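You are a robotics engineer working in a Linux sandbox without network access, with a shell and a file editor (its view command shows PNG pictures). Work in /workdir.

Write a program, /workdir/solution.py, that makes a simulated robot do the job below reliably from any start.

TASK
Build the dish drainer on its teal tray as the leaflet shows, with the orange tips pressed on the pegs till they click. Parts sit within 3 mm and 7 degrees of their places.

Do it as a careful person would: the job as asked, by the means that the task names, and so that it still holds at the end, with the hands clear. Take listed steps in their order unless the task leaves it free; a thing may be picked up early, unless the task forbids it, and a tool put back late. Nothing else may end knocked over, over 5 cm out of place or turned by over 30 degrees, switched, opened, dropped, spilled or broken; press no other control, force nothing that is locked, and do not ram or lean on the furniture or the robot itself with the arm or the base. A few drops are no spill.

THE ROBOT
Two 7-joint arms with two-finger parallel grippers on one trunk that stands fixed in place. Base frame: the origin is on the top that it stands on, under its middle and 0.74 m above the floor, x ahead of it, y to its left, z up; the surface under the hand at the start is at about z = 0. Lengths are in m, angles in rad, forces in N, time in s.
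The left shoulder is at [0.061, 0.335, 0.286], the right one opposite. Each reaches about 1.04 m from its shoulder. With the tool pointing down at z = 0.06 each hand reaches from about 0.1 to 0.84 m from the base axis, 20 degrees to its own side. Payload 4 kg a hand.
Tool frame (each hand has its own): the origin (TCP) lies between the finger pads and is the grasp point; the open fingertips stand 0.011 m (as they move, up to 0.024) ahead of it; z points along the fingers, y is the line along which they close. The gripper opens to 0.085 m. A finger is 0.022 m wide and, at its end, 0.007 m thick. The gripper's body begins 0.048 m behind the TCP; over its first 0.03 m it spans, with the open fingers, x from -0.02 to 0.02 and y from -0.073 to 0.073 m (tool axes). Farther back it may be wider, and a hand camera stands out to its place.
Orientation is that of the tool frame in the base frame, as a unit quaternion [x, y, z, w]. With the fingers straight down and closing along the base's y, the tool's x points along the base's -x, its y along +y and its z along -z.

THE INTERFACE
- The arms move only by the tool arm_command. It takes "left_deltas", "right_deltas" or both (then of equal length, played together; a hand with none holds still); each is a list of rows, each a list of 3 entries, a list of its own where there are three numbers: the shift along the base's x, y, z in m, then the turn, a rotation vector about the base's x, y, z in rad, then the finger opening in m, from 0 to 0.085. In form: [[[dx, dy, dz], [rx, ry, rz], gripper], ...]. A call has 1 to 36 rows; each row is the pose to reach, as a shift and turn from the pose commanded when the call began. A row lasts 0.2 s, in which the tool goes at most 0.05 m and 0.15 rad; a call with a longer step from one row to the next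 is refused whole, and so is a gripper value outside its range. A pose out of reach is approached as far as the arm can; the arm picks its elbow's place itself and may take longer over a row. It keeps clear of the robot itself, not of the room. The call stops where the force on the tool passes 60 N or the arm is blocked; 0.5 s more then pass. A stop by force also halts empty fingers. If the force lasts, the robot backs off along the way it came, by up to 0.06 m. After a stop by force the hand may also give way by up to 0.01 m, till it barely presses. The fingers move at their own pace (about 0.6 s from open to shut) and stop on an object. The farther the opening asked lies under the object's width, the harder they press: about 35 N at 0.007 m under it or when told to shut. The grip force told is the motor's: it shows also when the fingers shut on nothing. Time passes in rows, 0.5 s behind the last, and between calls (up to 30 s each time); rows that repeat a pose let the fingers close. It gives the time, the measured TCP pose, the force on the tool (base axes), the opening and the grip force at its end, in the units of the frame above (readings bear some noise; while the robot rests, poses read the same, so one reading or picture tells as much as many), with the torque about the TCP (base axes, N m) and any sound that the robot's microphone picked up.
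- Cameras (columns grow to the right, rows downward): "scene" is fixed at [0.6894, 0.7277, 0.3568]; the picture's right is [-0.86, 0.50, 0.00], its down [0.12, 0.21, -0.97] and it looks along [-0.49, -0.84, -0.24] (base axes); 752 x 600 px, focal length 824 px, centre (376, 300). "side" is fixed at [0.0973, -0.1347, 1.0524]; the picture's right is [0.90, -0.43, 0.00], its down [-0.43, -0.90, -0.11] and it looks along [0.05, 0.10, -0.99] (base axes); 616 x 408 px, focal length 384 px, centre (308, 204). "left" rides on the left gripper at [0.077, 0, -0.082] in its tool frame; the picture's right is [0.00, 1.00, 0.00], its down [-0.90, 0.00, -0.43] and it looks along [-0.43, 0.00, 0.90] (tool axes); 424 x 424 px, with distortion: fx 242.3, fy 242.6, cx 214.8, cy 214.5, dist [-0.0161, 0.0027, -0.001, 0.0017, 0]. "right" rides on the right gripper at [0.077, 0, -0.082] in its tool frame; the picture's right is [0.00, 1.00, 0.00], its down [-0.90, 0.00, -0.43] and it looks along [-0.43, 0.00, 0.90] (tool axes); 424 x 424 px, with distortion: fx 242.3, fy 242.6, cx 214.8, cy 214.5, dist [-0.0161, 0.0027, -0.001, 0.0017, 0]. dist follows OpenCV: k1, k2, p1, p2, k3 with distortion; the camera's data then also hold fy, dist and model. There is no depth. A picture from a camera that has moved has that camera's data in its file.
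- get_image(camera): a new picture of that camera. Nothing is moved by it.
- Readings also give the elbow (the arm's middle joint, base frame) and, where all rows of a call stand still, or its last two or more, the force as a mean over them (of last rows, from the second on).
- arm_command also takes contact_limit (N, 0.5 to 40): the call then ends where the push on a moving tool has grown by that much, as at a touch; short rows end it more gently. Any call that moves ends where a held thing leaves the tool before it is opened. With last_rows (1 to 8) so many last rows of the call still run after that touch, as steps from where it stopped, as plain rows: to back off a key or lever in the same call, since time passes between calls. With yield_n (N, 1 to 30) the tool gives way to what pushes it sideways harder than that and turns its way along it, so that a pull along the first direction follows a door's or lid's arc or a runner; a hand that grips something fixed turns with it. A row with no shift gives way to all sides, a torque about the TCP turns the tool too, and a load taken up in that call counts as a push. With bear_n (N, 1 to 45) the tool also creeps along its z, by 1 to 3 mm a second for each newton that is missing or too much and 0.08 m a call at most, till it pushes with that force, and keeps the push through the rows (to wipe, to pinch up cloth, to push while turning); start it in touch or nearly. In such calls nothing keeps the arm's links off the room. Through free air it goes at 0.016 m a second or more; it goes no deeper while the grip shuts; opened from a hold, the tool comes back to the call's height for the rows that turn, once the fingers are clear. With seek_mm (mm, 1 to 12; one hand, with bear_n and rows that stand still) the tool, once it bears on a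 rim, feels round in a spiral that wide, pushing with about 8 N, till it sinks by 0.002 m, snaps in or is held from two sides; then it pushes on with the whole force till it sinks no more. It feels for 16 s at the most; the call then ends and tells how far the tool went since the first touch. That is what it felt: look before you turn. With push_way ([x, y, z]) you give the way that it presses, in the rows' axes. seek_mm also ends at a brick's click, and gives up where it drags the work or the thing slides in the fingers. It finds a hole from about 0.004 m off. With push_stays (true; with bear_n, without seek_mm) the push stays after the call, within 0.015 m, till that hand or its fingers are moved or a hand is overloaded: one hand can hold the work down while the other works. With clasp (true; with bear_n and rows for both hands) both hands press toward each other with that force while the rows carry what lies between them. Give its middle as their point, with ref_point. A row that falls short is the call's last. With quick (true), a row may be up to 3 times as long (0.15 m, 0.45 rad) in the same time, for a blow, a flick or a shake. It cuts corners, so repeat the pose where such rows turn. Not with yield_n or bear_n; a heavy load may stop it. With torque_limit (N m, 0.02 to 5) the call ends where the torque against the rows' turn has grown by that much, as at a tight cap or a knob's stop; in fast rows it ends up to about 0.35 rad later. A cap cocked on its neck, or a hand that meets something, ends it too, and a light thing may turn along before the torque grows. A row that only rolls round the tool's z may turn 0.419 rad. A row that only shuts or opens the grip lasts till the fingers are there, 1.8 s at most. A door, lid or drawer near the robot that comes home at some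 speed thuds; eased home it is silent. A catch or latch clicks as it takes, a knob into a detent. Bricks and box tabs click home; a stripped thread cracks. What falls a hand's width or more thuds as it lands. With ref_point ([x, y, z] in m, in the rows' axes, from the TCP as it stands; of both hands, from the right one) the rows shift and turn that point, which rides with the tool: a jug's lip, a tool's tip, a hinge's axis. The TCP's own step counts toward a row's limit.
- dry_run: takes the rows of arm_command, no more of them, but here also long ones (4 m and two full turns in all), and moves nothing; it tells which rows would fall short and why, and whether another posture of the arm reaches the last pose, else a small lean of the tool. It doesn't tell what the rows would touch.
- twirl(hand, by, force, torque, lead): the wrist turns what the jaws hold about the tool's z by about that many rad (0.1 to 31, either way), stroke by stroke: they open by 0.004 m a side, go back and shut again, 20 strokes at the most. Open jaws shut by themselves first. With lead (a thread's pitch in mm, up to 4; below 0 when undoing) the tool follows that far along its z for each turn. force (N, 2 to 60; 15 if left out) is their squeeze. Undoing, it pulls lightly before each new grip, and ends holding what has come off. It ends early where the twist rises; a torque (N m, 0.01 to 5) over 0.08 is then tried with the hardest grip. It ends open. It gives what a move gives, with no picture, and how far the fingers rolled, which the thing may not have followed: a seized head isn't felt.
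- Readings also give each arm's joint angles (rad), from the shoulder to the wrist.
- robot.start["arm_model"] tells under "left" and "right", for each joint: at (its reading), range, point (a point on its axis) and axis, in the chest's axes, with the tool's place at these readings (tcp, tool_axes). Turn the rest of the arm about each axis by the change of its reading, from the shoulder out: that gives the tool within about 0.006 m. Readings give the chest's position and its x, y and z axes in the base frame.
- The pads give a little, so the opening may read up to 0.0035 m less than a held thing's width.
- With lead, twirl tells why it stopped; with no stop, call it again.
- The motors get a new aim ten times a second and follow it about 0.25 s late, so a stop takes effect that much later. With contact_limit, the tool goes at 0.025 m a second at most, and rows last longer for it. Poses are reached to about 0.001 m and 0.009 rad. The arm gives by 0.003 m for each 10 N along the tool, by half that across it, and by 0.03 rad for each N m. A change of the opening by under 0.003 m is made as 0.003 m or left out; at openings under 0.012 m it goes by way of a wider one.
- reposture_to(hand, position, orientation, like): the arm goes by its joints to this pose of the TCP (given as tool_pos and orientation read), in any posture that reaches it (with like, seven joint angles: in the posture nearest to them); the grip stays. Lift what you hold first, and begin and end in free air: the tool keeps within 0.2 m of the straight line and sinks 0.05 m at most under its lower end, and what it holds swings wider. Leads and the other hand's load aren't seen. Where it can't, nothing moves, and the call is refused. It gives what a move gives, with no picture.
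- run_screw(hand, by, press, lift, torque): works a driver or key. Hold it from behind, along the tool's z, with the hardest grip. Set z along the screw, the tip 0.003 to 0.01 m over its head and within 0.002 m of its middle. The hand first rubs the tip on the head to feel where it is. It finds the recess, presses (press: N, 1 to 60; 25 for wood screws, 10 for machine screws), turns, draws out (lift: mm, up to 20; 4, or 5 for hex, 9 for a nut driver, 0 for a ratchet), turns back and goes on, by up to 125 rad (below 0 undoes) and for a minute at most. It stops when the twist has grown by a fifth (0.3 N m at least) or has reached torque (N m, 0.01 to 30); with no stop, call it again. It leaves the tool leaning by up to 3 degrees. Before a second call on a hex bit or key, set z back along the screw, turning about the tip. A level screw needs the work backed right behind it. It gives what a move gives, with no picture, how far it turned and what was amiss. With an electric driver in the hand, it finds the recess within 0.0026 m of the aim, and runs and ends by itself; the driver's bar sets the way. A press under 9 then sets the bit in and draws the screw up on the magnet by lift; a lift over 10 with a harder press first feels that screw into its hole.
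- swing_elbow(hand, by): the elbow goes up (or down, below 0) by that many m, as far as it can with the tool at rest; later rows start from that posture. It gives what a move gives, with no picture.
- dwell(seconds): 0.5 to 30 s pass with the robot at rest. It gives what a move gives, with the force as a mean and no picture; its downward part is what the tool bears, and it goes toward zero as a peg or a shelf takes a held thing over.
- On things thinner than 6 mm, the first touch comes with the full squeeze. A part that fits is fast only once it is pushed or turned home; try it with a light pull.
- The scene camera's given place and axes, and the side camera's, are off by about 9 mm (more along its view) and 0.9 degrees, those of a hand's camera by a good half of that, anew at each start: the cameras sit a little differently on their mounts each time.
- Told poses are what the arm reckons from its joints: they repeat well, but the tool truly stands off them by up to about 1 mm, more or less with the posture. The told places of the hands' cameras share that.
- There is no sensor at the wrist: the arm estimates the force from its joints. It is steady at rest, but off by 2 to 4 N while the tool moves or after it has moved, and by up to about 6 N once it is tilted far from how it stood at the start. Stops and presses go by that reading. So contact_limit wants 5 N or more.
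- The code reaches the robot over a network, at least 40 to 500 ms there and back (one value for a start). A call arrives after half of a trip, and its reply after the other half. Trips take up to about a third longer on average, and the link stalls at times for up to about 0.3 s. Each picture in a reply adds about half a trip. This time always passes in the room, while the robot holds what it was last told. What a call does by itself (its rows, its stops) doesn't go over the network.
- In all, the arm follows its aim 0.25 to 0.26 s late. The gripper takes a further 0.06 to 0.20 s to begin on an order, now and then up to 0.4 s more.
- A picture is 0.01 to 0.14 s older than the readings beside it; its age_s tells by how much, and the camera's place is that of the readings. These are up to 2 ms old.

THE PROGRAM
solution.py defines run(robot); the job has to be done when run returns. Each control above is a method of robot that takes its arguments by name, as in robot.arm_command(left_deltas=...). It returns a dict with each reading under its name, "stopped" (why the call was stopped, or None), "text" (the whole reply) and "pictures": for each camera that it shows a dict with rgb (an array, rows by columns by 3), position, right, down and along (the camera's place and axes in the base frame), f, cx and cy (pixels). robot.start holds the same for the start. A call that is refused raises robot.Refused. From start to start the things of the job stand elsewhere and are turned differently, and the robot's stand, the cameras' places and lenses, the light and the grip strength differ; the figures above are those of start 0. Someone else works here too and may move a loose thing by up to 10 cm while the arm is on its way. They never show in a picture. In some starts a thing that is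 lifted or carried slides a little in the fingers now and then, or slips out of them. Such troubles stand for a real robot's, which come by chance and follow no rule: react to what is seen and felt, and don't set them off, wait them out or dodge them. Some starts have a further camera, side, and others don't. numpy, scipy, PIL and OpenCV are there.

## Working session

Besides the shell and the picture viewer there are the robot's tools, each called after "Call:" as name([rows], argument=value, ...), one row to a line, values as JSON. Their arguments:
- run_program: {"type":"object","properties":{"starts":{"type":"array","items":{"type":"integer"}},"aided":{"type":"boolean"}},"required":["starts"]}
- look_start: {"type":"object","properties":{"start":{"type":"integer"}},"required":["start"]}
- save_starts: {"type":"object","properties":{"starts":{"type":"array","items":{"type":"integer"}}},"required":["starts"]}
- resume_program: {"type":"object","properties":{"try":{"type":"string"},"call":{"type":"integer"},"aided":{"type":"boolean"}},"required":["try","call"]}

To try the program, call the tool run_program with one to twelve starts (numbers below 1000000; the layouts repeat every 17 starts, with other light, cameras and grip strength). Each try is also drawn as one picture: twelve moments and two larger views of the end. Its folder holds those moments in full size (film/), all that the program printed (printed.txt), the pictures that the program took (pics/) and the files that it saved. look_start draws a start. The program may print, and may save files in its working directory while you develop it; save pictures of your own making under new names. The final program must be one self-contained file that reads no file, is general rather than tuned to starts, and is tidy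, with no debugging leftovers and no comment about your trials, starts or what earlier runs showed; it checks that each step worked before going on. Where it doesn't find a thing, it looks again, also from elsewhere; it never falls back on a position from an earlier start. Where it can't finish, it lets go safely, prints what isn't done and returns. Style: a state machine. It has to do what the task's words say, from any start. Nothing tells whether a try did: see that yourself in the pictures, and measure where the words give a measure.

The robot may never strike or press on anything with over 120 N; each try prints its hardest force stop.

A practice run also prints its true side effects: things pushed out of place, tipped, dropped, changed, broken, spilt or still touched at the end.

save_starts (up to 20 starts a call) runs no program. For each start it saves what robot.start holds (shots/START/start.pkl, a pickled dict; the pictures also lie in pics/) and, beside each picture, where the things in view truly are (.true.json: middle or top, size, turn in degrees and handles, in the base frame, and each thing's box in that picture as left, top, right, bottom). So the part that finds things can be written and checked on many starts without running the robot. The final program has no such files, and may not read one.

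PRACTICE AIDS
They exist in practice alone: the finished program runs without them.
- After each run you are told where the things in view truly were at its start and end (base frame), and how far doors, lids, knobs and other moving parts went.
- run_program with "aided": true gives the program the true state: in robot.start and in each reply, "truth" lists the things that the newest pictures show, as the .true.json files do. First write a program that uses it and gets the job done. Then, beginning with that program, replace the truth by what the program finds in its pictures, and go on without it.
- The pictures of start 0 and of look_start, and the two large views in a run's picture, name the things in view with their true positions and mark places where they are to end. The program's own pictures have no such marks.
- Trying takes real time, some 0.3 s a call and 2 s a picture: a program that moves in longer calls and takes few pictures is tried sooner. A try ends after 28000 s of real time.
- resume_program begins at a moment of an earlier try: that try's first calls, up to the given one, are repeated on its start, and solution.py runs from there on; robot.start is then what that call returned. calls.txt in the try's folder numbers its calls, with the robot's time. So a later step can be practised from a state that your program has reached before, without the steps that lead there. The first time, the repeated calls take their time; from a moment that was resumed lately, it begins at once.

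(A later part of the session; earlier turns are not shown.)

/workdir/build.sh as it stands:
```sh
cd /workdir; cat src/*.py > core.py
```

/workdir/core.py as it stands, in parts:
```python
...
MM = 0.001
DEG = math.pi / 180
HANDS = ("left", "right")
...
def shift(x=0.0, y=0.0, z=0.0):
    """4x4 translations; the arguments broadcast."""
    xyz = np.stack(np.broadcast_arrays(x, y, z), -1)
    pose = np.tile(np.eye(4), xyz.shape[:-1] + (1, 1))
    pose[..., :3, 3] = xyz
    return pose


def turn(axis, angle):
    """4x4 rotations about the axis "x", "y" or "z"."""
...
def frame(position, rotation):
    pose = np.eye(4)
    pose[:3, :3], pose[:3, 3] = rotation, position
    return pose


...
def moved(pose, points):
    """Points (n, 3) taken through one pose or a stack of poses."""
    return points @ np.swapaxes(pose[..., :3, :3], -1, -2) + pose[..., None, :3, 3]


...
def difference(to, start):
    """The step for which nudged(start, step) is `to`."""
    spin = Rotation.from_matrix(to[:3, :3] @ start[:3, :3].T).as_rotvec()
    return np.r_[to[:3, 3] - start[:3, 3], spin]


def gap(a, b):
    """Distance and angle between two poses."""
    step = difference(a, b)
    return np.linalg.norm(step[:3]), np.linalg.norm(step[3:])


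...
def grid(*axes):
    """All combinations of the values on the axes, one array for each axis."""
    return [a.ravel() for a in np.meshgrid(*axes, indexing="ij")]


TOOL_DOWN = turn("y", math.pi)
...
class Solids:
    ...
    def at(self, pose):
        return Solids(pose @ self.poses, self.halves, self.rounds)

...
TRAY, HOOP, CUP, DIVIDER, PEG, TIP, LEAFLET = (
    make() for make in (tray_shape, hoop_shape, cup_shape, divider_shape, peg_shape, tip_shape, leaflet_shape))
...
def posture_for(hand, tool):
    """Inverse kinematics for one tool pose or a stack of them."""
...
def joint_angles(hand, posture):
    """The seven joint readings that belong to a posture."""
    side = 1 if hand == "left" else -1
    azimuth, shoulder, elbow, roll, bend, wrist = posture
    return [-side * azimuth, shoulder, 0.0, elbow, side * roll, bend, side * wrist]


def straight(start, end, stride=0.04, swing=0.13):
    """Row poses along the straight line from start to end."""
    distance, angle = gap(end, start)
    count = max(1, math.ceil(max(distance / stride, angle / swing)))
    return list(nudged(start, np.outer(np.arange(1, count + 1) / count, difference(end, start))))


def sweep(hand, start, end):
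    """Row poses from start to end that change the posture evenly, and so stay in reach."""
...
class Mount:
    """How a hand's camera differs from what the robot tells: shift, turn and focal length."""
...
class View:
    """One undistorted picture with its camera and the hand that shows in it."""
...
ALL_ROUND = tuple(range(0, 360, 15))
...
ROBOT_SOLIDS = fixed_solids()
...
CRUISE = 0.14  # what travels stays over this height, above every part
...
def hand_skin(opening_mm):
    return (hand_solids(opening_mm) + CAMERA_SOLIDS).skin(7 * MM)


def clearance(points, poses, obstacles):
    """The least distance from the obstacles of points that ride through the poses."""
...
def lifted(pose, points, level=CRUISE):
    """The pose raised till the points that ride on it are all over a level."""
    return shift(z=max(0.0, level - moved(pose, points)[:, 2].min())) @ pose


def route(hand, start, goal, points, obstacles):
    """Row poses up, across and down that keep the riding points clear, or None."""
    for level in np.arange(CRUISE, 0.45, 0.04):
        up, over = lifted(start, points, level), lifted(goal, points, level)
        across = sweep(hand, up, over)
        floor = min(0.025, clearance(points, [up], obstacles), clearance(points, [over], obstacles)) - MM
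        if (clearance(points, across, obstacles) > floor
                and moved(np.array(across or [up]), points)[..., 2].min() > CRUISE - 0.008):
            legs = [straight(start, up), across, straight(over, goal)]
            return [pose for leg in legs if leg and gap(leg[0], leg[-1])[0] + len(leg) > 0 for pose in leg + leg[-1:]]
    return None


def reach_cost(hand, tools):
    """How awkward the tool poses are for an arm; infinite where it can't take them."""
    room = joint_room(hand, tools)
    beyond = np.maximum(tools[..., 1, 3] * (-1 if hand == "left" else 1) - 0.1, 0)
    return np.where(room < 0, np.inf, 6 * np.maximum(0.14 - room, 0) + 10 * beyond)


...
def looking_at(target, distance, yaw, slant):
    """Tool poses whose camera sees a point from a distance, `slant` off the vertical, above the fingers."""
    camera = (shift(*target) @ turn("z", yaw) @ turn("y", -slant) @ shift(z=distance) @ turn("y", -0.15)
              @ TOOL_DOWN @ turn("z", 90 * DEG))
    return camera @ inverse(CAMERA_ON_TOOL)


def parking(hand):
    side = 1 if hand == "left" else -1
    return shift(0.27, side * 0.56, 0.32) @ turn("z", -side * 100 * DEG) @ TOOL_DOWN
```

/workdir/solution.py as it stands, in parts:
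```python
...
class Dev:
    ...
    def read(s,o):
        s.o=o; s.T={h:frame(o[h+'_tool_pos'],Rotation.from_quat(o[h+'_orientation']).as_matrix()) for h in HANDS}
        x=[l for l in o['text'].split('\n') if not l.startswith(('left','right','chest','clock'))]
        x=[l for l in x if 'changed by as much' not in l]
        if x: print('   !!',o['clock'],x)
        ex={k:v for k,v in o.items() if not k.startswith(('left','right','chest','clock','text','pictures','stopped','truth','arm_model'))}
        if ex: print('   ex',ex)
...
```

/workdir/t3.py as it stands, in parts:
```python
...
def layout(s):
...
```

View /workdir/v/m1.png

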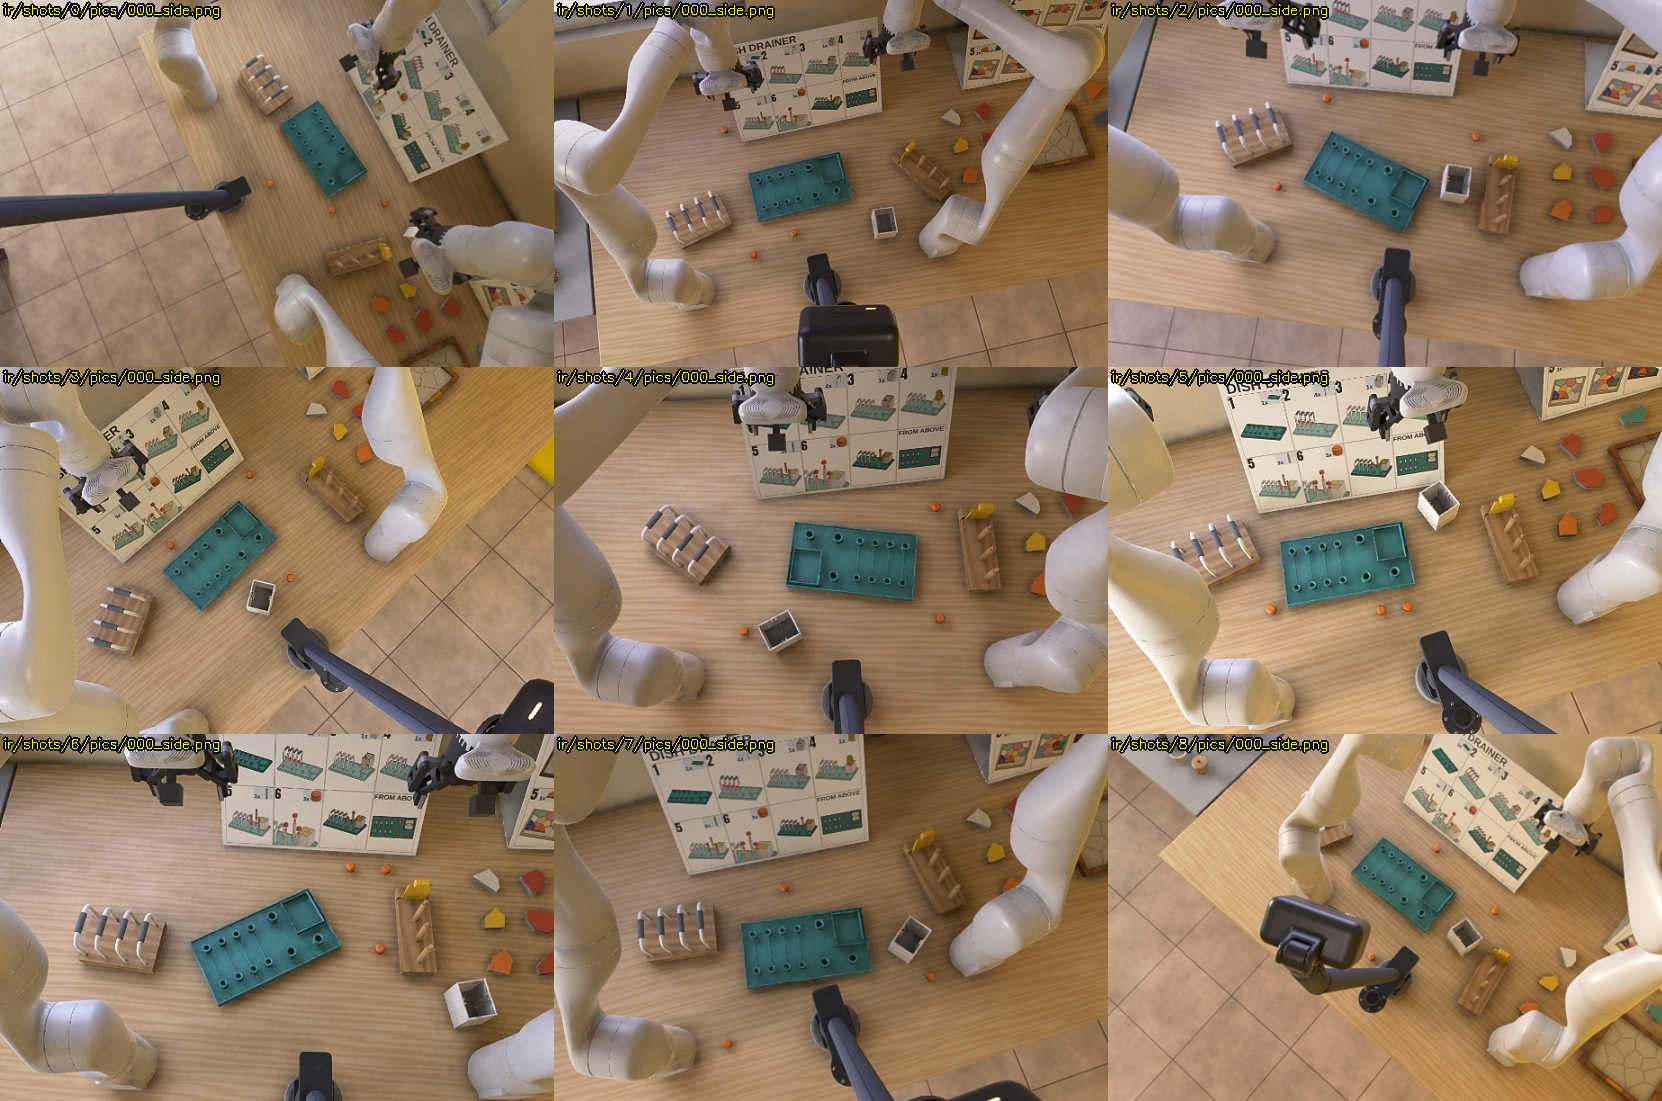

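```bash
cd /workdir && df -h . | tail -1 && du -sh runs && python - <<'E'
import re
p='/workdir/src/e_plan.py'; s=open(p).read()
old=s[s.index("def route("):s.index("def reach_cost(")]
new='''def route(hand, start, goal, points, obstacles, lowest=CRUISE):
    """Row poses up, across and down that keep the riding points clear, or None."""
    for level in np.arange(lowest, 0.45, 0.04):
        up, over = lifted(start, points, level), lifted(goal, points, level)
        across = sweep(hand, up, over)
        enough = min(0.025, clearance(points, [up, over], obstacles)) - MM
        if clearance(points, across, obstacles) > enough and moved(np.array(across), points)[..., 2].min() > lowest - 0.008:
            return straight(start, up) + [up] + across + [over] + straight(over, goal)
    return None


'''
s=s.replace(old,new)
old=s[s.index("def parking("):]
new='''def viewpoints(hand, target, distance, slants, obstacles, count, start, lowest=CRUISE):
    """Up to `count` clear tool poses that see a point from different sides, in a short order."""
    yaw, slant = grid(np.radians(ALL_ROUND), np.radians(slants))
    tools, points = looking_at(target, distance, yaw, slant), hand_skin(85)
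    travel = np.abs(posture_for(hand, tools) - posture_for(hand, start)).sum(-1)
    costs = reach_cost(hand, tools) + 0.1 * travel
    costs[moved(tools, points)[..., 2].min(-1) < lowest] = np.inf
    chosen = []
    while len(chosen) < count and np.isfinite(costs.min()):
        best = np.argmin(costs)
        costs[best] = np.inf
        if clearance(points, tools[best][None], obstacles) > 0.03:
            chosen.append(tools[best])
            costs += 3 * np.exp(4 * (np.cos(yaw - yaw[best]) - 1)) + 0.2 * (slant == slant[best])
    chosen.sort(key=lambda tool: posture_for(hand, tool)[-1])
    rolls = [abs(posture_for(hand, tool)[-1] - posture_for(hand, start)[-1]) for tool in chosen]
    return chosen if not chosen or rolls[0] <= rolls[-1] else chosen[::-1]


def parking(hand):
    side = 1 if hand == "left" else -1
    return shift(0.24, side * 0.56, 0.35) @ turn("z", -side * 100 * DEG) @ TOOL_DOWN
'''
s=s.replace(old,new)
open(p,'w').write(s)
E
cat > src/f_rig.py <<'E'


# ---------------------------------------------------------------- the robot

class Rig:
    """The robot's controls and readings, in terms of poses."""

    def __init__(self, robot):
        self.robot, self.reading, self.heard = robot, robot.start, []
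        self.mounts = {hand: Mount() for hand in HANDS}
        self.openings = dict.fromkeys(HANDS, 0.085)

    def note(self, reply):
        self.reading = reply
        self.heard.append(str(reply.get("heard") or ""))

    def tool(self, hand):
        return frame(self.reading[f"{hand}_tool_pos"], Rotation.from_quat(self.reading[f"{hand}_orientation"]).as_matrix())

    def width(self, hand):
        return self.reading[f"{hand}_width"]

    def force(self, hand):
        return np.array(self.reading[f"{hand}_force"])

    def rows(self, hand, poses):
        steps = [difference(pose, self.tool(hand)) for pose in poses]
        return {f"{hand}_deltas": [[step[:3].tolist(), step[3:].tolist(), float(self.openings[hand])] for step in steps]}

    def play(self, hand, poses, **options):
        """Runs through the poses; tells whether the tool got to the last one."""
        for first in range(0, len(poses), 20):
            batch = poses[first:first + 20]
            self.note(self.robot.arm_command(**self.rows(hand, batch), **options))
            distance, angle = gap(self.tool(hand), batch[-1])
            if self.reading["stopped"] or distance > 6 * MM or angle > 0.05:
                return False
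        return True

    def line(self, hand, goal, stride=0.04, **options):
        return self.play(hand, straight(self.tool(hand), goal, stride) + [goal], **options)

    def jaws(self, hand, opening):
        self.openings[hand] = opening
        self.play(hand, [self.tool(hand)] * 2)

    def reposture(self, hand, goal):
        self.note(self.robot.reposture_to(
            hand=hand, position=goal[:3, 3].tolist(), orientation=Rotation.from_matrix(goal[:3, :3]).as_quat().tolist(),
            like=[float(angle) for angle in joint_angles(hand, posture_for(hand, goal))]))

    def look(self, hand):
        reply = self.robot.get_image(camera=hand)
        self.heard.append(str(reply.get("heard") or ""))
        return View(reply["pictures"][hand], self.mounts[hand], self.width(hand))
E
cat > rec.py <<'E'


# ---- dev recorder
import pickle as _pk, time as _tm, traceback as _tb
class Recorder:
    def __init__(s, robot):
        s._r = robot; s.Refused = robot.Refused; s.start = robot.start; s._f = open('calls.pkl', 'wb'); s.n = 0; s.clock = 0
        s._dump('start', {}, robot.start)
    def _dump(s, name, kw, o):
        if isinstance(o, dict):
            s.clock = o.get('clock', s.clock); s.truth = o.get('truth')
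            o = dict(o); o['pictures'] = {k: dict(p, rgb=cv2.imencode('.png', np.asarray(p['rgb'], np.uint8))[1].tobytes()) for k, p in (o.get('pictures') or {}).items()}
        _pk.dump((name, kw, o), s._f); s._f.flush(); s.n += 1
    def __getattr__(s, name):
        f = getattr(s._r, name)
        def call(**kw):
            try: o = f(**kw)
            except s.Refused as e:
                s._dump(name, kw, 'REFUSED ' + str(e)); raise
            s._dump(name, kw, o); return o
        return call
E
cat > exp2.py <<'E'
def run(robot):
    robot=Recorder(robot); R=Rig(robot); K={}
    def note():
        for t in robot.truth or []: K[t['name']]=t
    note()
    def foot(t): return shift(t['centre'][0],t['centre'][1],t['foot_top_z'][0])@turn('z',t['yaw']*DEG)
    pts=hand_skin(85)
    for h in HANDS:
        T=R.tool(h); up=lifted(T,pts,0.35)
        print(h,'rise',R.line(h,up))
    for h in HANDS: R.reposture(h,parking(h))
    def go(h,T,obs,low):
        r=route(h,R.tool(h),T,pts,obs,low)
        ok=r is not None and R.play(h,r+[T])
        if not ok: print('short',h,r is None,gap(R.tool(h),T),R.reading['stopped'],R.reading[h+'_joint angles'])
    for h in HANDS:
        k=1 if h=='left' else -1
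        for x,y in ((0.2,0.36),(0.46,0.3),(0.27,0.06)):
            V=viewpoints(h,(x,k*y,0),0.48,(0,10,20),ROBOT_SOLIDS,1,R.tool(h),0.31)
            if not V: print('noview',h,x,y); continue
            go(h,V[0],ROBOT_SOLIDS,0.3); R.look(h); note()
        if h=='left': go(h,parking(h),ROBOT_SOLIDS,0.3)
    obs=ROBOT_SOLIDS+LEAFLET.solids.at(foot(K['dish drainer leaflet']))
    for h in HANDS[::-1]:
        V=viewpoints(h,foot(K['drainer tray'])[:3,3],0.3,(10,28),obs,5,R.tool(h))
        for T in V: go(h,T,obs,CRUISE); R.look(h); note()
        print(h,len(V),R.reading['clock'])
        if h=='right': go(h,parking(h),obs,0.3)
E
sh build.sh; cat core.py rec.py exp2.py > solution.py
cat > t5.py <<'E'
from t3 import *
for s in range(17):
    B=layout(s); tray=[b for b in B if b.shape is TRAY][0]; obs=sum((b.shape.solids.at(b.pose) for b in B if b.shape is LEAFLET),ROBOT_SOLIDS)
    for h in HANDS:
        t=time.time(); V=viewpoints(h,tray.pose[:3,3],0.3,(10,28),obs,5,parking(h)); 
        print(s,h[0],[int(math.degrees(math.atan2(T[1,0],T[0,0]))) for T in V],[route(h,a,b,hand_skin(85),obs) is not None for a,b in zip([parking(h)]+V,V)].count(False),round(time.time()-t,1),end=' | ')
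    print()
for h in HANDS:
    k=1 if h=='left' else -1; T=parking(h); print(posture_for(h,T))
    for x,y in ((0.2,0.36),(0.46,0.3),(0.27,0.06)):
        T2=viewpoints(h,(x,k*y,0),0.48,(0,10,20),ROBOT_SOLIDS,1,T,0.31)[0]; print(h,T2[:3,3],posture_for(h,T2),len(route(h,T,T2,hand_skin(85),ROBOT_SOLIDS,0.3))); T=T2
E
python t5.py
```

```text
/dev/vda        252G  2.0G   80G   3% /
431M	runs
0 l [75, -15, -60, -120, -180] 0 0.0 | 0 r [-74, 14, 59, 120, -165] 0 0.0 | 
1 l [75, -15, -60, -120, 165] 0 0.0 | 1 r [-74, 14, 59, 120, -165] 0 0.0 | 
2 l [75, -15, -60, -120, -180] 0 0.0 | 2 r [-45, 44, 89, 149, -135] 0 0.0 | 
3 l [75, -15, -60, -120, -180] 0 0.0 | 3 r [-74, 14, 59, 120, -180] 0 0.0 | 
4 l [75, -15, -60, -120, 165] 0 0.0 | 4 r [-74, 14, 59, 120, -165] 0 0.0 | 
5 l [89, 0, -45, -105, -180] 0 0.0 | 5 r [-60, -15, 44, 135, -150] 0 0.0 | 
6 l [89, 0, -45, -105, -180] 0 0.0 | 6 r [-60, 0, 44, 149, -150] 0 0.0 | 
7 l [59, -30, -74, -135, 149] 0 0.0 | 7 r [-60, 30, 75, 135, -150] 0 0.0 | 
8 l [89, 0, -45, -105, -180] 0 0.0 | 8 r [-74, -15, 59, 149, -135] 0 0.0 | 
9 l [75, -15, -60, -120, 165] 0 0.0 | 9 r [-74, 14, 59, 120, -165] 0 0.0 | 
10 l [75, -15, -60, -120, 165] 0 0.0 | 10 r [-60, 30, 75, 135, -150] 0 0.0 | 
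11 l [75, -15, -60, -120, 165] 0 0.0 | 11 r [-74, 14, 59, 120, -165] 0 0.0 | 
12 l [59, -29, -75, -135, 149] 0 0.0 | 12 r [-90, 0, 44, 104, -180] 0 0.0 | 
13 l [89, 0, -45, -105, -180] 0 0.0 | 13 r [-90, -30, 75, 135, -150] 0 0.0 | 
14 l [75, -15, -60, -120, 165] 0 0.0 | 14 r [-74, 14, 59, 120, -165] 0 0.0 | 
15 l [59, -30, -74, -135, 149] 0 0.0 | 15 r [-60, 30, 75, 135, -150] 0 0.0 | 
16 l [75, -15, -60, -120, 165] 0 0.0 | 16 r [-45, 44, 89, 149, -135] 0 0.0 | 
[ 0.91 -0.04  1.77 -0.    1.42 -0.49]
left [0.24 0.43 0.37] [ 0.55 -0.22  1.83 -0.03  1.57 -0.5 ] 8
left [0.41 0.29 0.38] [-0.24 -0.09  1.76  0.15  1.22 -0.54] 11
left [0.23 0.09 0.38] [-1.15 -0.23  1.86  0.18  1.27 -0.66] 12
[-0.91 -0.04  1.77  0.    1.42  0.49]
right [ 0.24 -0.43  0.37] [-0.55 -0.22  1.83  0.03  1.57  0.5 ] 8
right [ 0.41 -0.29  0.38] [ 0.24 -0.09  1.76 -0.15  1.22  0.54] 11
right [ 0.23 -0.09  0.38] [ 1.15 -0.23  1.86 -0.18  1.27  0.66] 12
```

Call:
run_program(starts=[1,2,4,5,7,8,9,11,12,13,14,15], aided=true)

```text
start 1: the program ran to its end; ended at 94 s after 41 calls; force stops 0; side effects: none; picture: runs/009_start1/film.png
truly, at the start (base frame, m): drainer tray middle [0.286, 0.007, 0.017], turned -88.0 degrees; plate hoop middle [0.23, 0.351, 0.053], turned -75.0 degrees; plate hoop middle [0.24, 0.312, 0.053], turned -75.0 degrees; plate hoop middle [0.25, 0.274, 0.053], turned -75.0 degrees; plate hoop middle [0.261, 0.235, 0.053], turned -75.0 degrees; cup peg middle [0.196, -0.379, 0.061], turned -58.0 degrees; cup peg middle [0.233, -0.356, 0.061], turned -58.0 degrees; cup peg middle [0.271, -0.332, 0.061], turned -58.0 degrees; cutlery cup middle [0.129, -0.196, 0.039], turned -94.0 degrees; cup divider middle [0.31, -0.308, 0.055], turned -58.0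 degrees; peg tip middle [0.159, 0.047, 0.009], turned 168.0 degrees; peg tip middle [0.499, 0.188, 0.009], turned -25.0 degrees; peg tip middle [0.122, 0.167, 0.009], turned 98.0 degrees; dish drainer leaflet middle [0.554, -0.063, 0.133], turned -89.0 degrees; tile shard middle [0.405, -0.474, 0.007], turned -38.0 degrees; peg block middle [0.254, -0.343, 0.014], turned -58.0 degrees
truly, at the end (base frame, m): drainer tray middle [0.286, 0.007, 0.017], turned -88.0 degrees; plate hoop middle [0.23, 0.351, 0.053], turned -75.0 degrees; plate hoop middle [0.24, 0.312, 0.053], turned -75.0 degrees; plate hoop middle [0.25, 0.274, 0.053], turned -75.0 degrees; plate hoop middle [0.261, 0.235, 0.053], turned -75.0 degrees; cup peg middle [0.196, -0.379, 0.061], turned -58.0 degrees; cup peg middle [0.233, -0.356, 0.061], turned -58.0 degrees; cup peg middle [0.271, -0.332, 0.061], turned -58.0 degrees; cutlery cup middle [0.129, -0.196, 0.039], turned -94.0 degrees; cup divider middle [0.31, -0.308, 0.055], turned -58.0 degrees; peg tip middle [0.159, 0.047, 0.009], turned 168.0 degrees; peg tip middle [0.499, 0.188, 0.009], turned -25.0 degrees; peg tip middle [0.122, 0.167, 0.009], turned 98.0 degrees; dish drainer leaflet middle [0.554, -0.063, 0.133], turned -89.0 degrees; tile shard middle [0.215, -0.569, 0.007], turned -37.0 degrees; tile shard middle [0.306, -0.569, 0.007], turned -94.0 degrees
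left rise True
right rise True
right 5 62.9
left 5 93.8

start 2: the program ran to its end; ended at 99 s after 40 calls; force stops 0; side effects: none; picture: runs/009_start2/film.png
truly, at the start (base frame, m): drainer tray middle [0.234, 0.091, 0.017], turned -111.0 degrees; plate hoop middle [0.28, 0.423, 0.053], turned -61.0 degrees; plate hoop middle [0.299, 0.388, 0.053], turned -61.0 degrees; plate hoop middle [0.318, 0.353, 0.053], turned -61.0 degrees; plate hoop middle [0.338, 0.318, 0.053], turned -61.0 degrees; cup peg middle [0.167, -0.215, 0.061], turned -95.0 degrees; cup peg middle [0.211, -0.218, 0.061], turned -95.0 degrees; cup peg middle [0.255, -0.222, 0.061], turned -95.0 degrees; cutlery cup middle [0.243, -0.116, 0.039], turned -92.0 degrees; cup divider middle [0.301, -0.226, 0.055], turned -95.0 degrees; peg tip middle [0.197, 0.3, 0.009], turned 83.0 degrees; peg tip middle [0.376, -0.161, 0.009], turned -100.0 degrees; peg tip middle [0.435, 0.217, 0.009], turned 28.0 degrees; dish drainer leaflet middle [0.568, 0.118, 0.133], turned -88.0 degrees; peg block middle [0.235, -0.22, 0.014], turned -95.0 degrees; hoop block middle [0.309, 0.371, 0.013], turned -61.0 degrees
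truly, at the end (base frame, m): drainer tray middle [0.234, 0.091, 0.017], turned -111.0 degrees; plate hoop middle [0.28, 0.423, 0.053], turned -61.0 degrees; plate hoop middle [0.299, 0.388, 0.053], turned -61.0 degrees; plate hoop middle [0.318, 0.353, 0.053], turned -61.0 degrees; plate hoop middle [0.338, 0.318, 0.053], turned -61.0 degrees; cup peg middle [0.167, -0.215, 0.061], turned -95.0 degrees; cup peg middle [0.211, -0.218, 0.061], turned -95.0 degrees; cup peg middle [0.255, -0.222, 0.061], turned -95.0 degrees; cutlery cup middle [0.243, -0.116, 0.039], turned -92.0 degrees; cup divider middle [0.301, -0.226, 0.055], turned -95.0 degrees; peg tip middle [0.197, 0.3, 0.009], turned 83.0 degrees; peg tip middle [0.376, -0.161, 0.009], turned -100.0 degrees; peg tip middle [0.435, 0.217, 0.009], turned 28.0 degrees; dish drainer leaflet middle [0.568, 0.118, 0.133], turned -88.0 degrees; hoop block middle [0.309, 0.371, 0.013], turned -61.0 degrees; trivet frame middle [0.28, -0.64, 0.01], turned -90.0 degrees
left rise True
right rise True
right 5 67.6
left 5 98.7

start 4: the program ran to its end; ended at 89 s after 41 calls; force stops 0; side effects: none; picture: runs/009_start4/film.png
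truly, at the start (base frame, m): drainer tray middle [0.285, -0.026, 0.017], turned 81.0 degrees; plate hoop middle [0.365, 0.373, 0.053], turned -127.0 degrees; plate hoop middle [0.341, 0.341, 0.053], turned -127.0 degrees; plate hoop middle [0.317, 0.309, 0.053], turned -127.0 degrees; plate hoop middle [0.293, 0.277, 0.053], turned -127.0 degrees; cup peg middle [0.231, -0.297, 0.061], turned -90.0 degrees; cup peg middle [0.275, -0.297, 0.061], turned -90.0 degrees; cup peg middle [0.319, -0.297, 0.061], turned -90.0 degrees; cutlery cup middle [0.137, 0.125, 0.039], turned 26.0 degrees; cup divider middle [0.366, -0.297, 0.055], turned -90.0 degrees; peg tip middle [0.145, 0.205, 0.009], turned 141.0 degrees; peg tip middle [0.155, -0.202, 0.009], turned -54.0 degrees; peg tip middle [0.4, -0.216, 0.009], turned 43.0 degrees; tile shard middle [0.405, -0.423, 0.007], turned -38.0 degrees; dish drainer leaflet middle [0.547, -0.023, 0.133], turned -85.0 degrees; tile shard middle [0.397, -0.516, 0.007], turned -100.0 degrees
truly, at the end (base frame, m): drainer tray middle [0.285, -0.026, 0.017], turned 81.0 degrees; plate hoop middle [0.365, 0.373, 0.053], turned -127.0 degrees; plate hoop middle [0.341, 0.341, 0.053], turned -127.0 degrees; plate hoop middle [0.317, 0.309, 0.053], turned -127.0 degrees; plate hoop middle [0.293, 0.277, 0.053], turned -127.0 degrees; cup peg middle [0.231, -0.297, 0.061], turned -90.0 degrees; cup peg middle [0.275, -0.297, 0.061], turned -90.0 degrees; cup peg middle [0.319, -0.297, 0.061], turned -90.0 degrees; cutlery cup middle [0.137, 0.125, 0.039], turned 26.0 degrees; cup divider middle [0.366, -0.297, 0.055], turned -90.0 degrees; peg tip middle [0.145, 0.205, 0.009], turned 141.0 degrees; peg tip middle [0.155, -0.202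, 0.009], turned -54.0 degrees; peg tip middle [0.4, -0.216, 0.009], turned 43.0 degrees; dish drainer leaflet middle [0.547, -0.023, 0.133], turned -85.0 degrees; peg block middle [0.299, -0.297, 0.014], turned -90.0 degrees; tile shard middle [0.215, -0.519, 0.007], turned -37.0 degrees
left rise True
right rise True
right 5 59.1
left 5 89.1

start 5: the program ran to its end; ended at 103 s after 41 calls; force stops 0; side effects: none; picture: runs/009_start5/film.png
truly, at the start (base frame, m): drainer tray middle [0.284, 0.11, 0.017], turned -98.0 degrees; plate hoop middle [0.369, 0.422, 0.053], turned -79.0 degrees; plate hoop middle [0.377, 0.383, 0.053], turned -79.0 degrees; plate hoop middle [0.384, 0.344, 0.053], turned -79.0 degrees; plate hoop middle [0.392, 0.304, 0.053], turned -79.0 degrees; cup peg middle [0.156, -0.23, 0.061], turned -93.0 degrees; cup peg middle [0.2, -0.233, 0.061], turned -93.0 degrees; cup peg middle [0.244, -0.235, 0.061], turned -93.0 degrees; cutlery cup middle [0.338, -0.113, 0.039], turned -73.0 degrees; cup divider middle [0.29, -0.238, 0.055], turned -93.0 degrees; peg tip middle [0.155, 0.016, 0.009], turned 55.0 degrees; peg tip middle [0.165, 0.07, 0.009], turned 43.0 degrees; peg tip middle [0.236, 0.285, 0.009], turned -100.0 degrees; dish drainer leaflet middle [0.523, 0.042, 0.133], turned -98.0 degrees; hoop block middle [0.381, 0.363, 0.013], turned -79.0 degrees; peg block middle [0.224, -0.234, 0.014], turned -93.0 degrees
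truly, at the end (base frame, m): drainer tray middle [0.284, 0.11, 0.017], turned -98.0 degrees; plate hoop middle [0.369, 0.422, 0.053], turned -79.0 degrees; plate hoop middle [0.377, 0.383, 0.053], turned -79.0 degrees; plate hoop middle [0.384, 0.344, 0.053], turned -79.0 degrees; plate hoop middle [0.392, 0.304, 0.053], turned -79.0 degrees; cup peg middle [0.156, -0.23, 0.061], turned -93.0 degrees; cup peg middle [0.2, -0.233, 0.061], turned -93.0 degrees; cup peg middle [0.244, -0.235, 0.061], turned -93.0 degrees; cutlery cup middle [0.338, -0.113, 0.039], turned -73.0 degrees; cup divider middle [0.29, -0.238, 0.055], turned -93.0 degrees; peg tip middle [0.155, 0.016, 0.009], turned 55.0 degrees; peg tip middle [0.165, 0.07, 0.009], turned 43.0 degrees; peg tip middle [0.236, 0.285, 0.009], turned -100.0 degrees; dish drainer leaflet middle [0.523, 0.042, 0.133], turned -98.0 degrees; hoop block middle [0.381, 0.363, 0.013], turned -79.0 degrees; trivet frame middle [0.28, -0.64, 0.01], turned -90.0 degrees
left rise True
right rise True
right 5 68.8
left 5 102.3

start 7: the program ran to its end; ended at 101 s after 42 calls; force stops 0; side effects: none; picture: runs/009_start7/film.png
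truly, at the start (base frame, m): drainer tray middle [0.182, 0.008, 0.017], turned -100.0 degrees; plate hoop middle [0.302, 0.315, 0.053], turned -99.0 degrees; plate hoop middle [0.295, 0.276, 0.053], turned -99.0 degrees; plate hoop middle [0.289, 0.236, 0.053], turned -99.0 degrees; plate hoop middle [0.283, 0.197, 0.053], turned -99.0 degrees; cup peg middle [0.185, -0.323, 0.061], turned -85.0 degrees; cup peg middle [0.229, -0.319, 0.061], turned -85.0 degrees; cup peg middle [0.273, -0.315, 0.061], turned -85.0 degrees; cutlery cup middle [0.123, -0.205, 0.039], turned 36.0 degrees; cup divider middle [0.319, -0.31, 0.055], turned -85.0 degrees; peg tip middle [0.038, 0.222, 0.009], turned -85.0 degrees; peg tip middle [0.33, 0.014, 0.009], turned 51.0 degrees; peg tip middle [0.039, -0.228, 0.009], turned -111.0 degrees; dish drainer leaflet middle [0.499, -0.008, 0.133], turned -96.0 degrees; tile shard middle [0.355, -0.474, 0.007], turned -38.0 degrees; tile shard middle [0.347, -0.566, 0.007], turned -100.0 degrees
truly, at the end (base frame, m): drainer tray middle [0.182, 0.008, 0.017], turned -100.0 degrees; plate hoop middle [0.302, 0.315, 0.053], turned -99.0 degrees; plate hoop middle [0.295, 0.276, 0.053], turned -99.0 degrees; plate hoop middle [0.289, 0.236, 0.053], turned -99.0 degrees; plate hoop middle [0.283, 0.197, 0.053], turned -99.0 degrees; cup peg middle [0.185, -0.323, 0.061], turned -85.0 degrees; cup peg middle [0.229, -0.319, 0.061], turned -85.0 degrees; cup peg middle [0.273, -0.315, 0.061], turned -85.0 degrees; cutlery cup middle [0.123, -0.205, 0.039], turned 36.0 degrees; cup divider middle [0.319, -0.31, 0.055], turned -85.0 degrees; peg tip middle [0.038, 0.222, 0.009], turned -85.0 degrees; peg tip middle [0.33, 0.014,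 0.009], turned 51.0 degrees; peg tip middle [0.039, -0.228, 0.009], turned -111.0 degrees; dish drainer leaflet middle [0.499, -0.008, 0.133], turned -96.0 degrees; hoop block middle [0.293, 0.256, 0.013], turned -99.0 degrees; tile shard middle [0.256, -0.569, 0.007], turned -94.0 degrees
left rise True
right rise True
right 5 67.3
left 5 100.9

start 8: the program ran to its end; ended at 94 s after 40 calls; force stops 0; side effects: none; picture: runs/009_start8/film.png
truly, at the start (base frame, m): drainer tray middle [0.229, 0.151, 0.017], turned -90.0 degrees; plate hoop middle [0.261, 0.498, 0.053], turned -117.0 degrees; plate hoop middle [0.243, 0.462, 0.053], turned -117.0 degrees; plate hoop middle [0.226, 0.426, 0.053], turned -117.0 degrees; plate hoop middle [0.208, 0.391, 0.053], turned -117.0 degrees; cup peg middle [0.086, -0.195, 0.061], turned -83.0 degrees; cup peg middle [0.129, -0.19, 0.061], turned -83.0 degrees; cup peg middle [0.173, -0.185, 0.061], turned -83.0 degrees; cutlery cup middle [0.206, -0.075, 0.039], turned 165.0 degrees; cup divider middle [0.219, -0.179, 0.055], turned -83.0 degrees; peg tip middle [0.012, 0.083, 0.009], turned -3.0 degrees; peg tip middle [0.374, 0.144, 0.009], turned 172.0 degrees; peg tip middle [0.329, -0.096, 0.009], turned 18.0 degrees; dish drainer leaflet middle [0.514, 0.102, 0.133], turned -93.0 degrees; tile shard middle [0.355, -0.324, 0.007], turned -38.0 degrees; hoop block middle [0.235, 0.444, 0.013], turned -117.0 degrees
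truly, at the end (base frame, m): drainer tray middle [0.229, 0.151, 0.017], turned -90.0 degrees; plate hoop middle [0.261, 0.498, 0.053], turned -117.0 degrees; plate hoop middle [0.243, 0.462, 0.053], turned -117.0 degrees; plate hoop middle [0.226, 0.426, 0.053], turned -117.0 degrees; plate hoop middle [0.208, 0.391, 0.053], turned -117.0 degrees; cup peg middle [0.086, -0.195, 0.061], turned -83.0 degrees; cup peg middle [0.129, -0.19, 0.061], turned -83.0 degrees; cup peg middle [0.173, -0.185, 0.061], turned -83.0 degrees; cutlery cup middle [0.206, -0.075, 0.039], turned 165.0 degrees; cup divider middle [0.219, -0.179, 0.055], turned -83.0 degrees; peg tip middle [0.012, 0.083, 0.009], turned -3.0 degrees; peg tip middle [0.374, 0.144, 0.009], turned 172.0 degrees; peg tip middle [0.329, -0.096, 0.009], turned 18.0 degrees; dish drainer leaflet middle [0.514, 0.102, 0.133], turned -93.0 degrees; trivet frame middle [0.23, -0.59, 0.01], turned -90.0 degrees; hoop block middle [0.235, 0.444, 0.013], turned -117.0 degrees
left rise True
right rise True
right 5 62.9
left 5 94.0

start 9: the program ran to its end; ended at 113 s after 41 calls; force stops 0; side effects: none; picture: runs/009_start9/film.png
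truly, at the start (base frame, m): drainer tray middle [0.284, -0.008, 0.017], turned -79.0 degrees; plate hoop middle [0.202, 0.379, 0.053], turned -104.0 degrees; plate hoop middle [0.193, 0.34, 0.053], turned -104.0 degrees; plate hoop middle [0.184, 0.301, 0.053], turned -104.0 degrees; plate hoop middle [0.174, 0.262, 0.053], turned -104.0 degrees; cup peg middle [0.217, -0.3, 0.061], turned -62.0 degrees; cup peg middle [0.256, -0.279, 0.061], turned -62.0 degrees; cup peg middle [0.294, -0.258, 0.061], turned -62.0 degrees; cutlery cup middle [0.561, -0.269, 0.039], turned 166.0 degrees; cup divider middle [0.335, -0.237, 0.055], turned -62.0 degrees; peg tip middle [0.441, -0.225, 0.009], turned 26.0 degrees; peg tip middle [0.291, 0.323, 0.009], turned -113.0 degrees; peg tip middle [0.11, 0.037, 0.009], turned 42.0 degrees; dish drainer leaflet middle [0.566, 0.038, 0.133], turned -94.0 degrees; tile shard middle [0.405, -0.423, 0.007], turned -38.0 degrees; peg block middle [0.277, -0.268, 0.014], turned -62.0 degrees
truly, at the end (base frame, m): drainer tray middle [0.284, -0.008, 0.017], turned -79.0 degrees; plate hoop middle [0.202, 0.379, 0.053], turned -104.0 degrees; plate hoop middle [0.193, 0.34, 0.053], turned -104.0 degrees; plate hoop middle [0.184, 0.301, 0.053], turned -104.0 degrees; plate hoop middle [0.174, 0.262, 0.053], turned -104.0 degrees; cup peg middle [0.217, -0.3, 0.061], turned -62.0 degrees; cup peg middle [0.256, -0.279, 0.061], turned -62.0 degrees; cup peg middle [0.294, -0.258, 0.061], turned -62.0 degrees; cutlery cup middle [0.561, -0.269, 0.039], turned 166.0 degrees; cup divider middle [0.335, -0.237, 0.055], turned -62.0 degrees; peg tip middle [0.441, -0.225, 0.009], turned 26.0 degrees; peg tip middle [0.291, 0.323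, 0.009], turned -113.0 degrees; peg tip middle [0.11, 0.037, 0.009], turned 42.0 degrees; dish drainer leaflet middle [0.566, 0.038, 0.133], turned -94.0 degrees; peg block middle [0.277, -0.268, 0.014], turned -62.0 degrees; tile shard middle [0.215, -0.519, 0.007], turned -37.0 degrees
left rise True
right rise True
right 5 75.2
left 5 111.9

start 11: the program ran to its end; ended at 96 s after 40 calls; force stops 0; side effects: none; picture: runs/009_start11/film.png
truly, at the start (base frame, m): drainer tray middle [0.261, 0.034, 0.017], turned 58.0 degrees; plate hoop middle [0.336, 0.344, 0.053], turned -86.0 degrees; plate hoop middle [0.339, 0.304, 0.053], turned -86.0 degrees; plate hoop middle [0.341, 0.264, 0.053], turned -86.0 degrees; plate hoop middle [0.344, 0.224, 0.053], turned -86.0 degrees; cup peg middle [0.342, -0.23, 0.061], turned -98.0 degrees; cup peg middle [0.386, -0.236, 0.061], turned -98.0 degrees; cup peg middle [0.429, -0.243, 0.061], turned -98.0 degrees; cutlery cup middle [0.131, -0.187, 0.039], turned -29.0 degrees; cup divider middle [0.475, -0.25, 0.055], turned -98.0 degrees; peg tip middle [0.451, -0.124, 0.009], turned -103.0 degrees; peg tip middle [0.431, 0.028, 0.009], turned 64.0 degrees; peg tip middle [0.224, -0.173, 0.009], turned -82.0 degrees; dish drainer leaflet middle [0.586, 0.125, 0.133], turned -95.0 degrees; peg block middle [0.41, -0.24, 0.014], turned -98.0 degrees; tile shard middle [0.455, -0.423, 0.007], turned -38.0 degrees
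truly, at the end (base frame, m): drainer tray middle [0.261, 0.034, 0.017], turned 58.0 degrees; plate hoop middle [0.336, 0.344, 0.053], turned -86.0 degrees; plate hoop middle [0.339, 0.304, 0.053], turned -86.0 degrees; plate hoop middle [0.341, 0.264, 0.053], turned -86.0 degrees; plate hoop middle [0.344, 0.224, 0.053], turned -86.0 degrees; cup peg middle [0.342, -0.23, 0.061], turned -98.0 degrees; cup peg middle [0.386, -0.236, 0.061], turned -98.0 degrees; cup peg middle [0.429, -0.243, 0.061], turned -98.0 degrees; cutlery cup middle [0.131, -0.187, 0.039], turned -29.0 degrees; cup divider middle [0.475, -0.25, 0.055], turned -98.0 degrees; peg tip middle [0.451, -0.124, 0.009], turned -103.0 degrees; peg tip middle [0.431, 0.028, 0.009], turned 64.0 degrees; peg tip middle [0.224, -0.173, 0.009], turned -82.0 degrees; hoop block middle [0.34, 0.284, 0.013], turned -86.0 degrees; dish drainer leaflet middle [0.586, 0.125, 0.133], turned -95.0 degrees; tile shard middle [0.265, -0.519, 0.007], turned -37.0 degrees
left rise True
right rise True
right 5 65.3
left 5 95.3

start 12: the program ran to its end; ended at 92 s after 42 calls; force stops 0; side effects: none; picture: runs/009_start12/film.png
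truly, at the start (base frame, m): drainer tray middle [0.338, -0.033, 0.017], turned -90.0 degrees; plate hoop middle [0.271, 0.291, 0.053], turned -95.0 degrees; plate hoop middle [0.268, 0.251, 0.053], turned -95.0 degrees; plate hoop middle [0.264, 0.211, 0.053], turned -95.0 degrees; plate hoop middle [0.261, 0.171, 0.053], turned -95.0 degrees; cup peg middle [0.226, -0.401, 0.061], turned -81.0 degrees; cup peg middle [0.269, -0.394, 0.061], turned -81.0 degrees; cup peg middle [0.313, -0.388, 0.061], turned -81.0 degrees; cutlery cup middle [0.383, -0.261, 0.039], turned -93.0 degrees; cup divider middle [0.358, -0.381, 0.055], turned -81.0 degrees; peg tip middle [0.163, 0.107, 0.009], turned -147.0 degrees; peg tip middle [0.477, -0.022, 0.009], turned -85.0 degrees; peg tip middle [0.276, -0.225, 0.009], turned -133.0 degrees; tile shard middle [0.455, -0.523, 0.007], turned -38.0 degrees; tile shard middle [0.357, -0.523, 0.007], turned -120.0 degrees; tile shard middle [0.447, -0.616, 0.007], turned -100.0 degrees
truly, at the end (base frame, m): drainer tray middle [0.338, -0.033, 0.017], turned -90.0 degrees; plate hoop middle [0.271, 0.291, 0.053], turned -95.0 degrees; plate hoop middle [0.268, 0.251, 0.053], turned -95.0 degrees; plate hoop middle [0.264, 0.211, 0.053], turned -95.0 degrees; plate hoop middle [0.261, 0.171, 0.053], turned -95.0 degrees; cup peg middle [0.226, -0.401, 0.061], turned -81.0 degrees; cup peg middle [0.269, -0.394, 0.061], turned -81.0 degrees; cup peg middle [0.313, -0.388, 0.061], turned -81.0 degrees; cutlery cup middle [0.383, -0.261, 0.039], turned -93.0 degrees; cup divider middle [0.358, -0.381, 0.055], turned -81.0 degrees; peg tip middle [0.163, 0.107, 0.009], turned -147.0 degrees; peg tip middle [0.477, -0.022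, 0.009], turned -85.0 degrees; peg tip middle [0.276, -0.225, 0.009], turned -133.0 degrees; hoop block middle [0.266, 0.231, 0.013], turned -95.0 degrees; dish drainer leaflet middle [0.616, -0.073, 0.133], turned -92.0 degrees; tile shard middle [0.27, -0.521, 0.007], turned -94.0 degrees
left rise True
right rise True
right 5 61.5
left 5 92.2

start 13: the program ran to its end; ended at 93 s after 40 calls; force stops 0; side effects: none; picture: runs/009_start13/film.png
truly, at the start (base frame, m): drainer tray middle [0.28, 0.12, 0.017], turned -176.0 degrees; plate hoop middle [0.187, 0.367, 0.053], turned -92.0 degrees; plate hoop middle [0.185, 0.327, 0.053], turned -92.0 degrees; plate hoop middle [0.184, 0.287, 0.053], turned -92.0 degrees; plate hoop middle [0.182, 0.247, 0.053], turned -92.0 degrees; cup peg middle [0.239, -0.17, 0.061], turned -89.0 degrees; cup peg middle [0.283, -0.169, 0.061], turned -89.0 degrees; cup peg middle [0.327, -0.168, 0.061], turned -89.0 degrees; cutlery cup middle [0.198, -0.023, 0.039], turned 110.0 degrees; cup divider middle [0.373, -0.166, 0.055], turned -89.0 degrees; peg tip middle [0.252, 0.444, 0.009], turned -166.0 degrees; peg tip middle [0.421, -0.048, 0.009], turned -160.0 degrees; peg tip middle [0.214, -0.266, 0.009], turned 37.0 degrees; dish drainer leaflet middle [0.574, 0.105, 0.133], turned -91.0 degrees; tile shard middle [0.405, -0.323, 0.007], turned -38.0 degrees; peg block middle [0.307, -0.168, 0.014], turned -89.0 degrees
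truly, at the end (base frame, m): drainer tray middle [0.28, 0.12, 0.017], turned -176.0 degrees; plate hoop middle [0.187, 0.367, 0.053], turned -92.0 degrees; plate hoop middle [0.185, 0.327, 0.053], turned -92.0 degrees; plate hoop middle [0.184, 0.287, 0.053], turned -92.0 degrees; plate hoop middle [0.182, 0.247, 0.053], turned -92.0 degrees; cup peg middle [0.239, -0.17, 0.061], turned -89.0 degrees; cup peg middle [0.283, -0.169, 0.061], turned -89.0 degrees; cup peg middle [0.327, -0.168, 0.061], turned -89.0 degrees; cutlery cup middle [0.198, -0.023, 0.039], turned 110.0 degrees; cup divider middle [0.373, -0.166, 0.055], turned -89.0 degrees; peg tip middle [0.252, 0.444, 0.009], turned -166.0 degrees; peg tip middle [0.421, -0.048, 0.009], turned -160.0 degrees; peg tip middle [0.214, -0.266, 0.009], turned 37.0 degrees; hoop block middle [0.185, 0.307, 0.013], turned -92.0 degrees; dish drainer leaflet middle [0.574, 0.105, 0.133], turned -91.0 degrees; trivet frame middle [0.28, -0.59, 0.01], turned -90.0 degrees
left rise True
right rise True
right 5 63.3
left 5 93.2

start 14: the program ran to its end; ended at 89 s after 41 calls; force stops 0; side effects: none; picture: runs/009_start14/film.png
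truly, at the start (base frame, m): drainer tray middle [0.25, -0.024, 0.017], turned -3.0 degrees; plate hoop middle [0.277, 0.237, 0.053], turned -108.0 degrees; plate hoop middle [0.264, 0.199, 0.053], turned -108.0 degrees; plate hoop middle [0.252, 0.161, 0.053], turned -108.0 degrees; plate hoop middle [0.239, 0.123, 0.053], turned -108.0 degrees; cup peg middle [0.158, -0.348, 0.061], turned -90.0 degrees; cup peg middle [0.202, -0.348, 0.061], turned -90.0 degrees; cup peg middle [0.246, -0.348, 0.061], turned -90.0 degrees; cutlery cup middle [0.069, -0.449, 0.039], turned -89.0 degrees; cup divider middle [0.292, -0.348, 0.055], turned -90.0 degrees; peg tip middle [0.311, -0.193, 0.009], turned -159.0 degrees; peg tip middle [0.136, -0.228, 0.009], turned -141.0 degrees; peg tip middle [0.395, -0.375, 0.009], turned -92.0 degrees; dish drainer leaflet middle [0.526, -0.049, 0.133], turned -86.0 degrees; hoop block middle [0.258, 0.18, 0.013], turned -108.0 degrees; tile shard middle [0.405, -0.524, 0.007], turned -38.0 degrees
truly, at the end (base frame, m): drainer tray middle [0.25, -0.024, 0.017], turned -3.0 degrees; plate hoop middle [0.277, 0.237, 0.053], turned -108.0 degrees; plate hoop middle [0.264, 0.199, 0.053], turned -108.0 degrees; plate hoop middle [0.252, 0.161, 0.053], turned -108.0 degrees; plate hoop middle [0.239, 0.123, 0.053], turned -108.0 degrees; cup peg middle [0.158, -0.348, 0.061], turned -90.0 degrees; cup peg middle [0.202, -0.348, 0.061], turned -90.0 degrees; cup peg middle [0.246, -0.348, 0.061], turned -90.0 degrees; cutlery cup middle [0.069, -0.449, 0.039], turned -89.0 degrees; cup divider middle [0.292, -0.348, 0.055], turned -90.0 degrees; peg tip middle [0.311, -0.193, 0.009], turned -159.0 degrees; peg tip middle [0.136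, -0.228, 0.009], turned -141.0 degrees; peg tip middle [0.395, -0.375, 0.009], turned -92.0 degrees; dish drainer leaflet middle [0.526, -0.049, 0.133], turned -86.0 degrees; hoop block middle [0.258, 0.18, 0.013], turned -108.0 degrees; tile shard middle [0.22, -0.521, 0.007], turned -94.0 degrees
left rise True
right rise True
right 5 58.5
left 5 88.6

start 15: the program ran to its end; ended at 96 s after 41 calls; force stops 0; side effects: none; picture: runs/009_start15/film.png
truly, at the start (base frame, m): drainer tray middle [0.16, 0.026, 0.017], turned 96.0 degrees; plate hoop middle [0.424, 0.309, 0.053], turned -79.0 degrees; plate hoop middle [0.432, 0.269, 0.053], turned -79.0 degrees; plate hoop middle [0.44, 0.23, 0.053], turned -79.0 degrees; plate hoop middle [0.447, 0.191, 0.053], turned -79.0 degrees; cup peg middle [0.297, -0.187, 0.061], turned -69.0 degrees; cup peg middle [0.338, -0.171, 0.061], turned -69.0 degrees; cup peg middle [0.379, -0.155, 0.061], turned -69.0 degrees; cutlery cup middle [0.419, 0.091, 0.039], turned 84.0 degrees; cup divider middle [0.422, -0.139, 0.055], turned -69.0 degrees; peg tip middle [0.283, 0.146, 0.009], turned 154.0 degrees; peg tip middle [0.588, -0.208, 0.009], turned -139.0 degrees; peg tip middle [0.486, -0.224, 0.009], turned 102.0 degrees; tile shard middle [0.455, -0.423, 0.007], turned -38.0 degrees; tile shard middle [0.357, -0.423, 0.007], turned -120.0 degrees; dish drainer leaflet middle [0.626, 0.051, 0.133], turned -92.0 degrees
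truly, at the end (base frame, m): drainer tray middle [0.16, 0.026, 0.017], turned 96.0 degrees; plate hoop middle [0.424, 0.309, 0.053], turned -79.0 degrees; plate hoop middle [0.432, 0.269, 0.053], turned -79.0 degrees; plate hoop middle [0.44, 0.23, 0.053], turned -79.0 degrees; plate hoop middle [0.447, 0.191, 0.053], turned -79.0 degrees; cup peg middle [0.297, -0.187, 0.061], turned -69.0 degrees; cup peg middle [0.338, -0.171, 0.061], turned -69.0 degrees; cup peg middle [0.379, -0.155, 0.061], turned -69.0 degrees; cutlery cup middle [0.419, 0.091, 0.039], turned 84.0 degrees; cup divider middle [0.422, -0.139, 0.055], turned -69.0 degrees; peg tip middle [0.283, 0.146, 0.009], turned 154.0 degrees; peg tip middle [0.588, -0.208, 0.009], turned -139.0 degrees; peg tip middle [0.486, -0.224, 0.009], turned 102.0 degrees; peg block middle [0.36, -0.162, 0.014], turned -69.0 degrees; tile shard middle [0.265, -0.519, 0.007], turned -37.0 degrees; tile shard middle [0.357, -0.519, 0.007], turned -94.0 degrees
left rise True
right rise True
right 5 64.0
left 5 95.6
```

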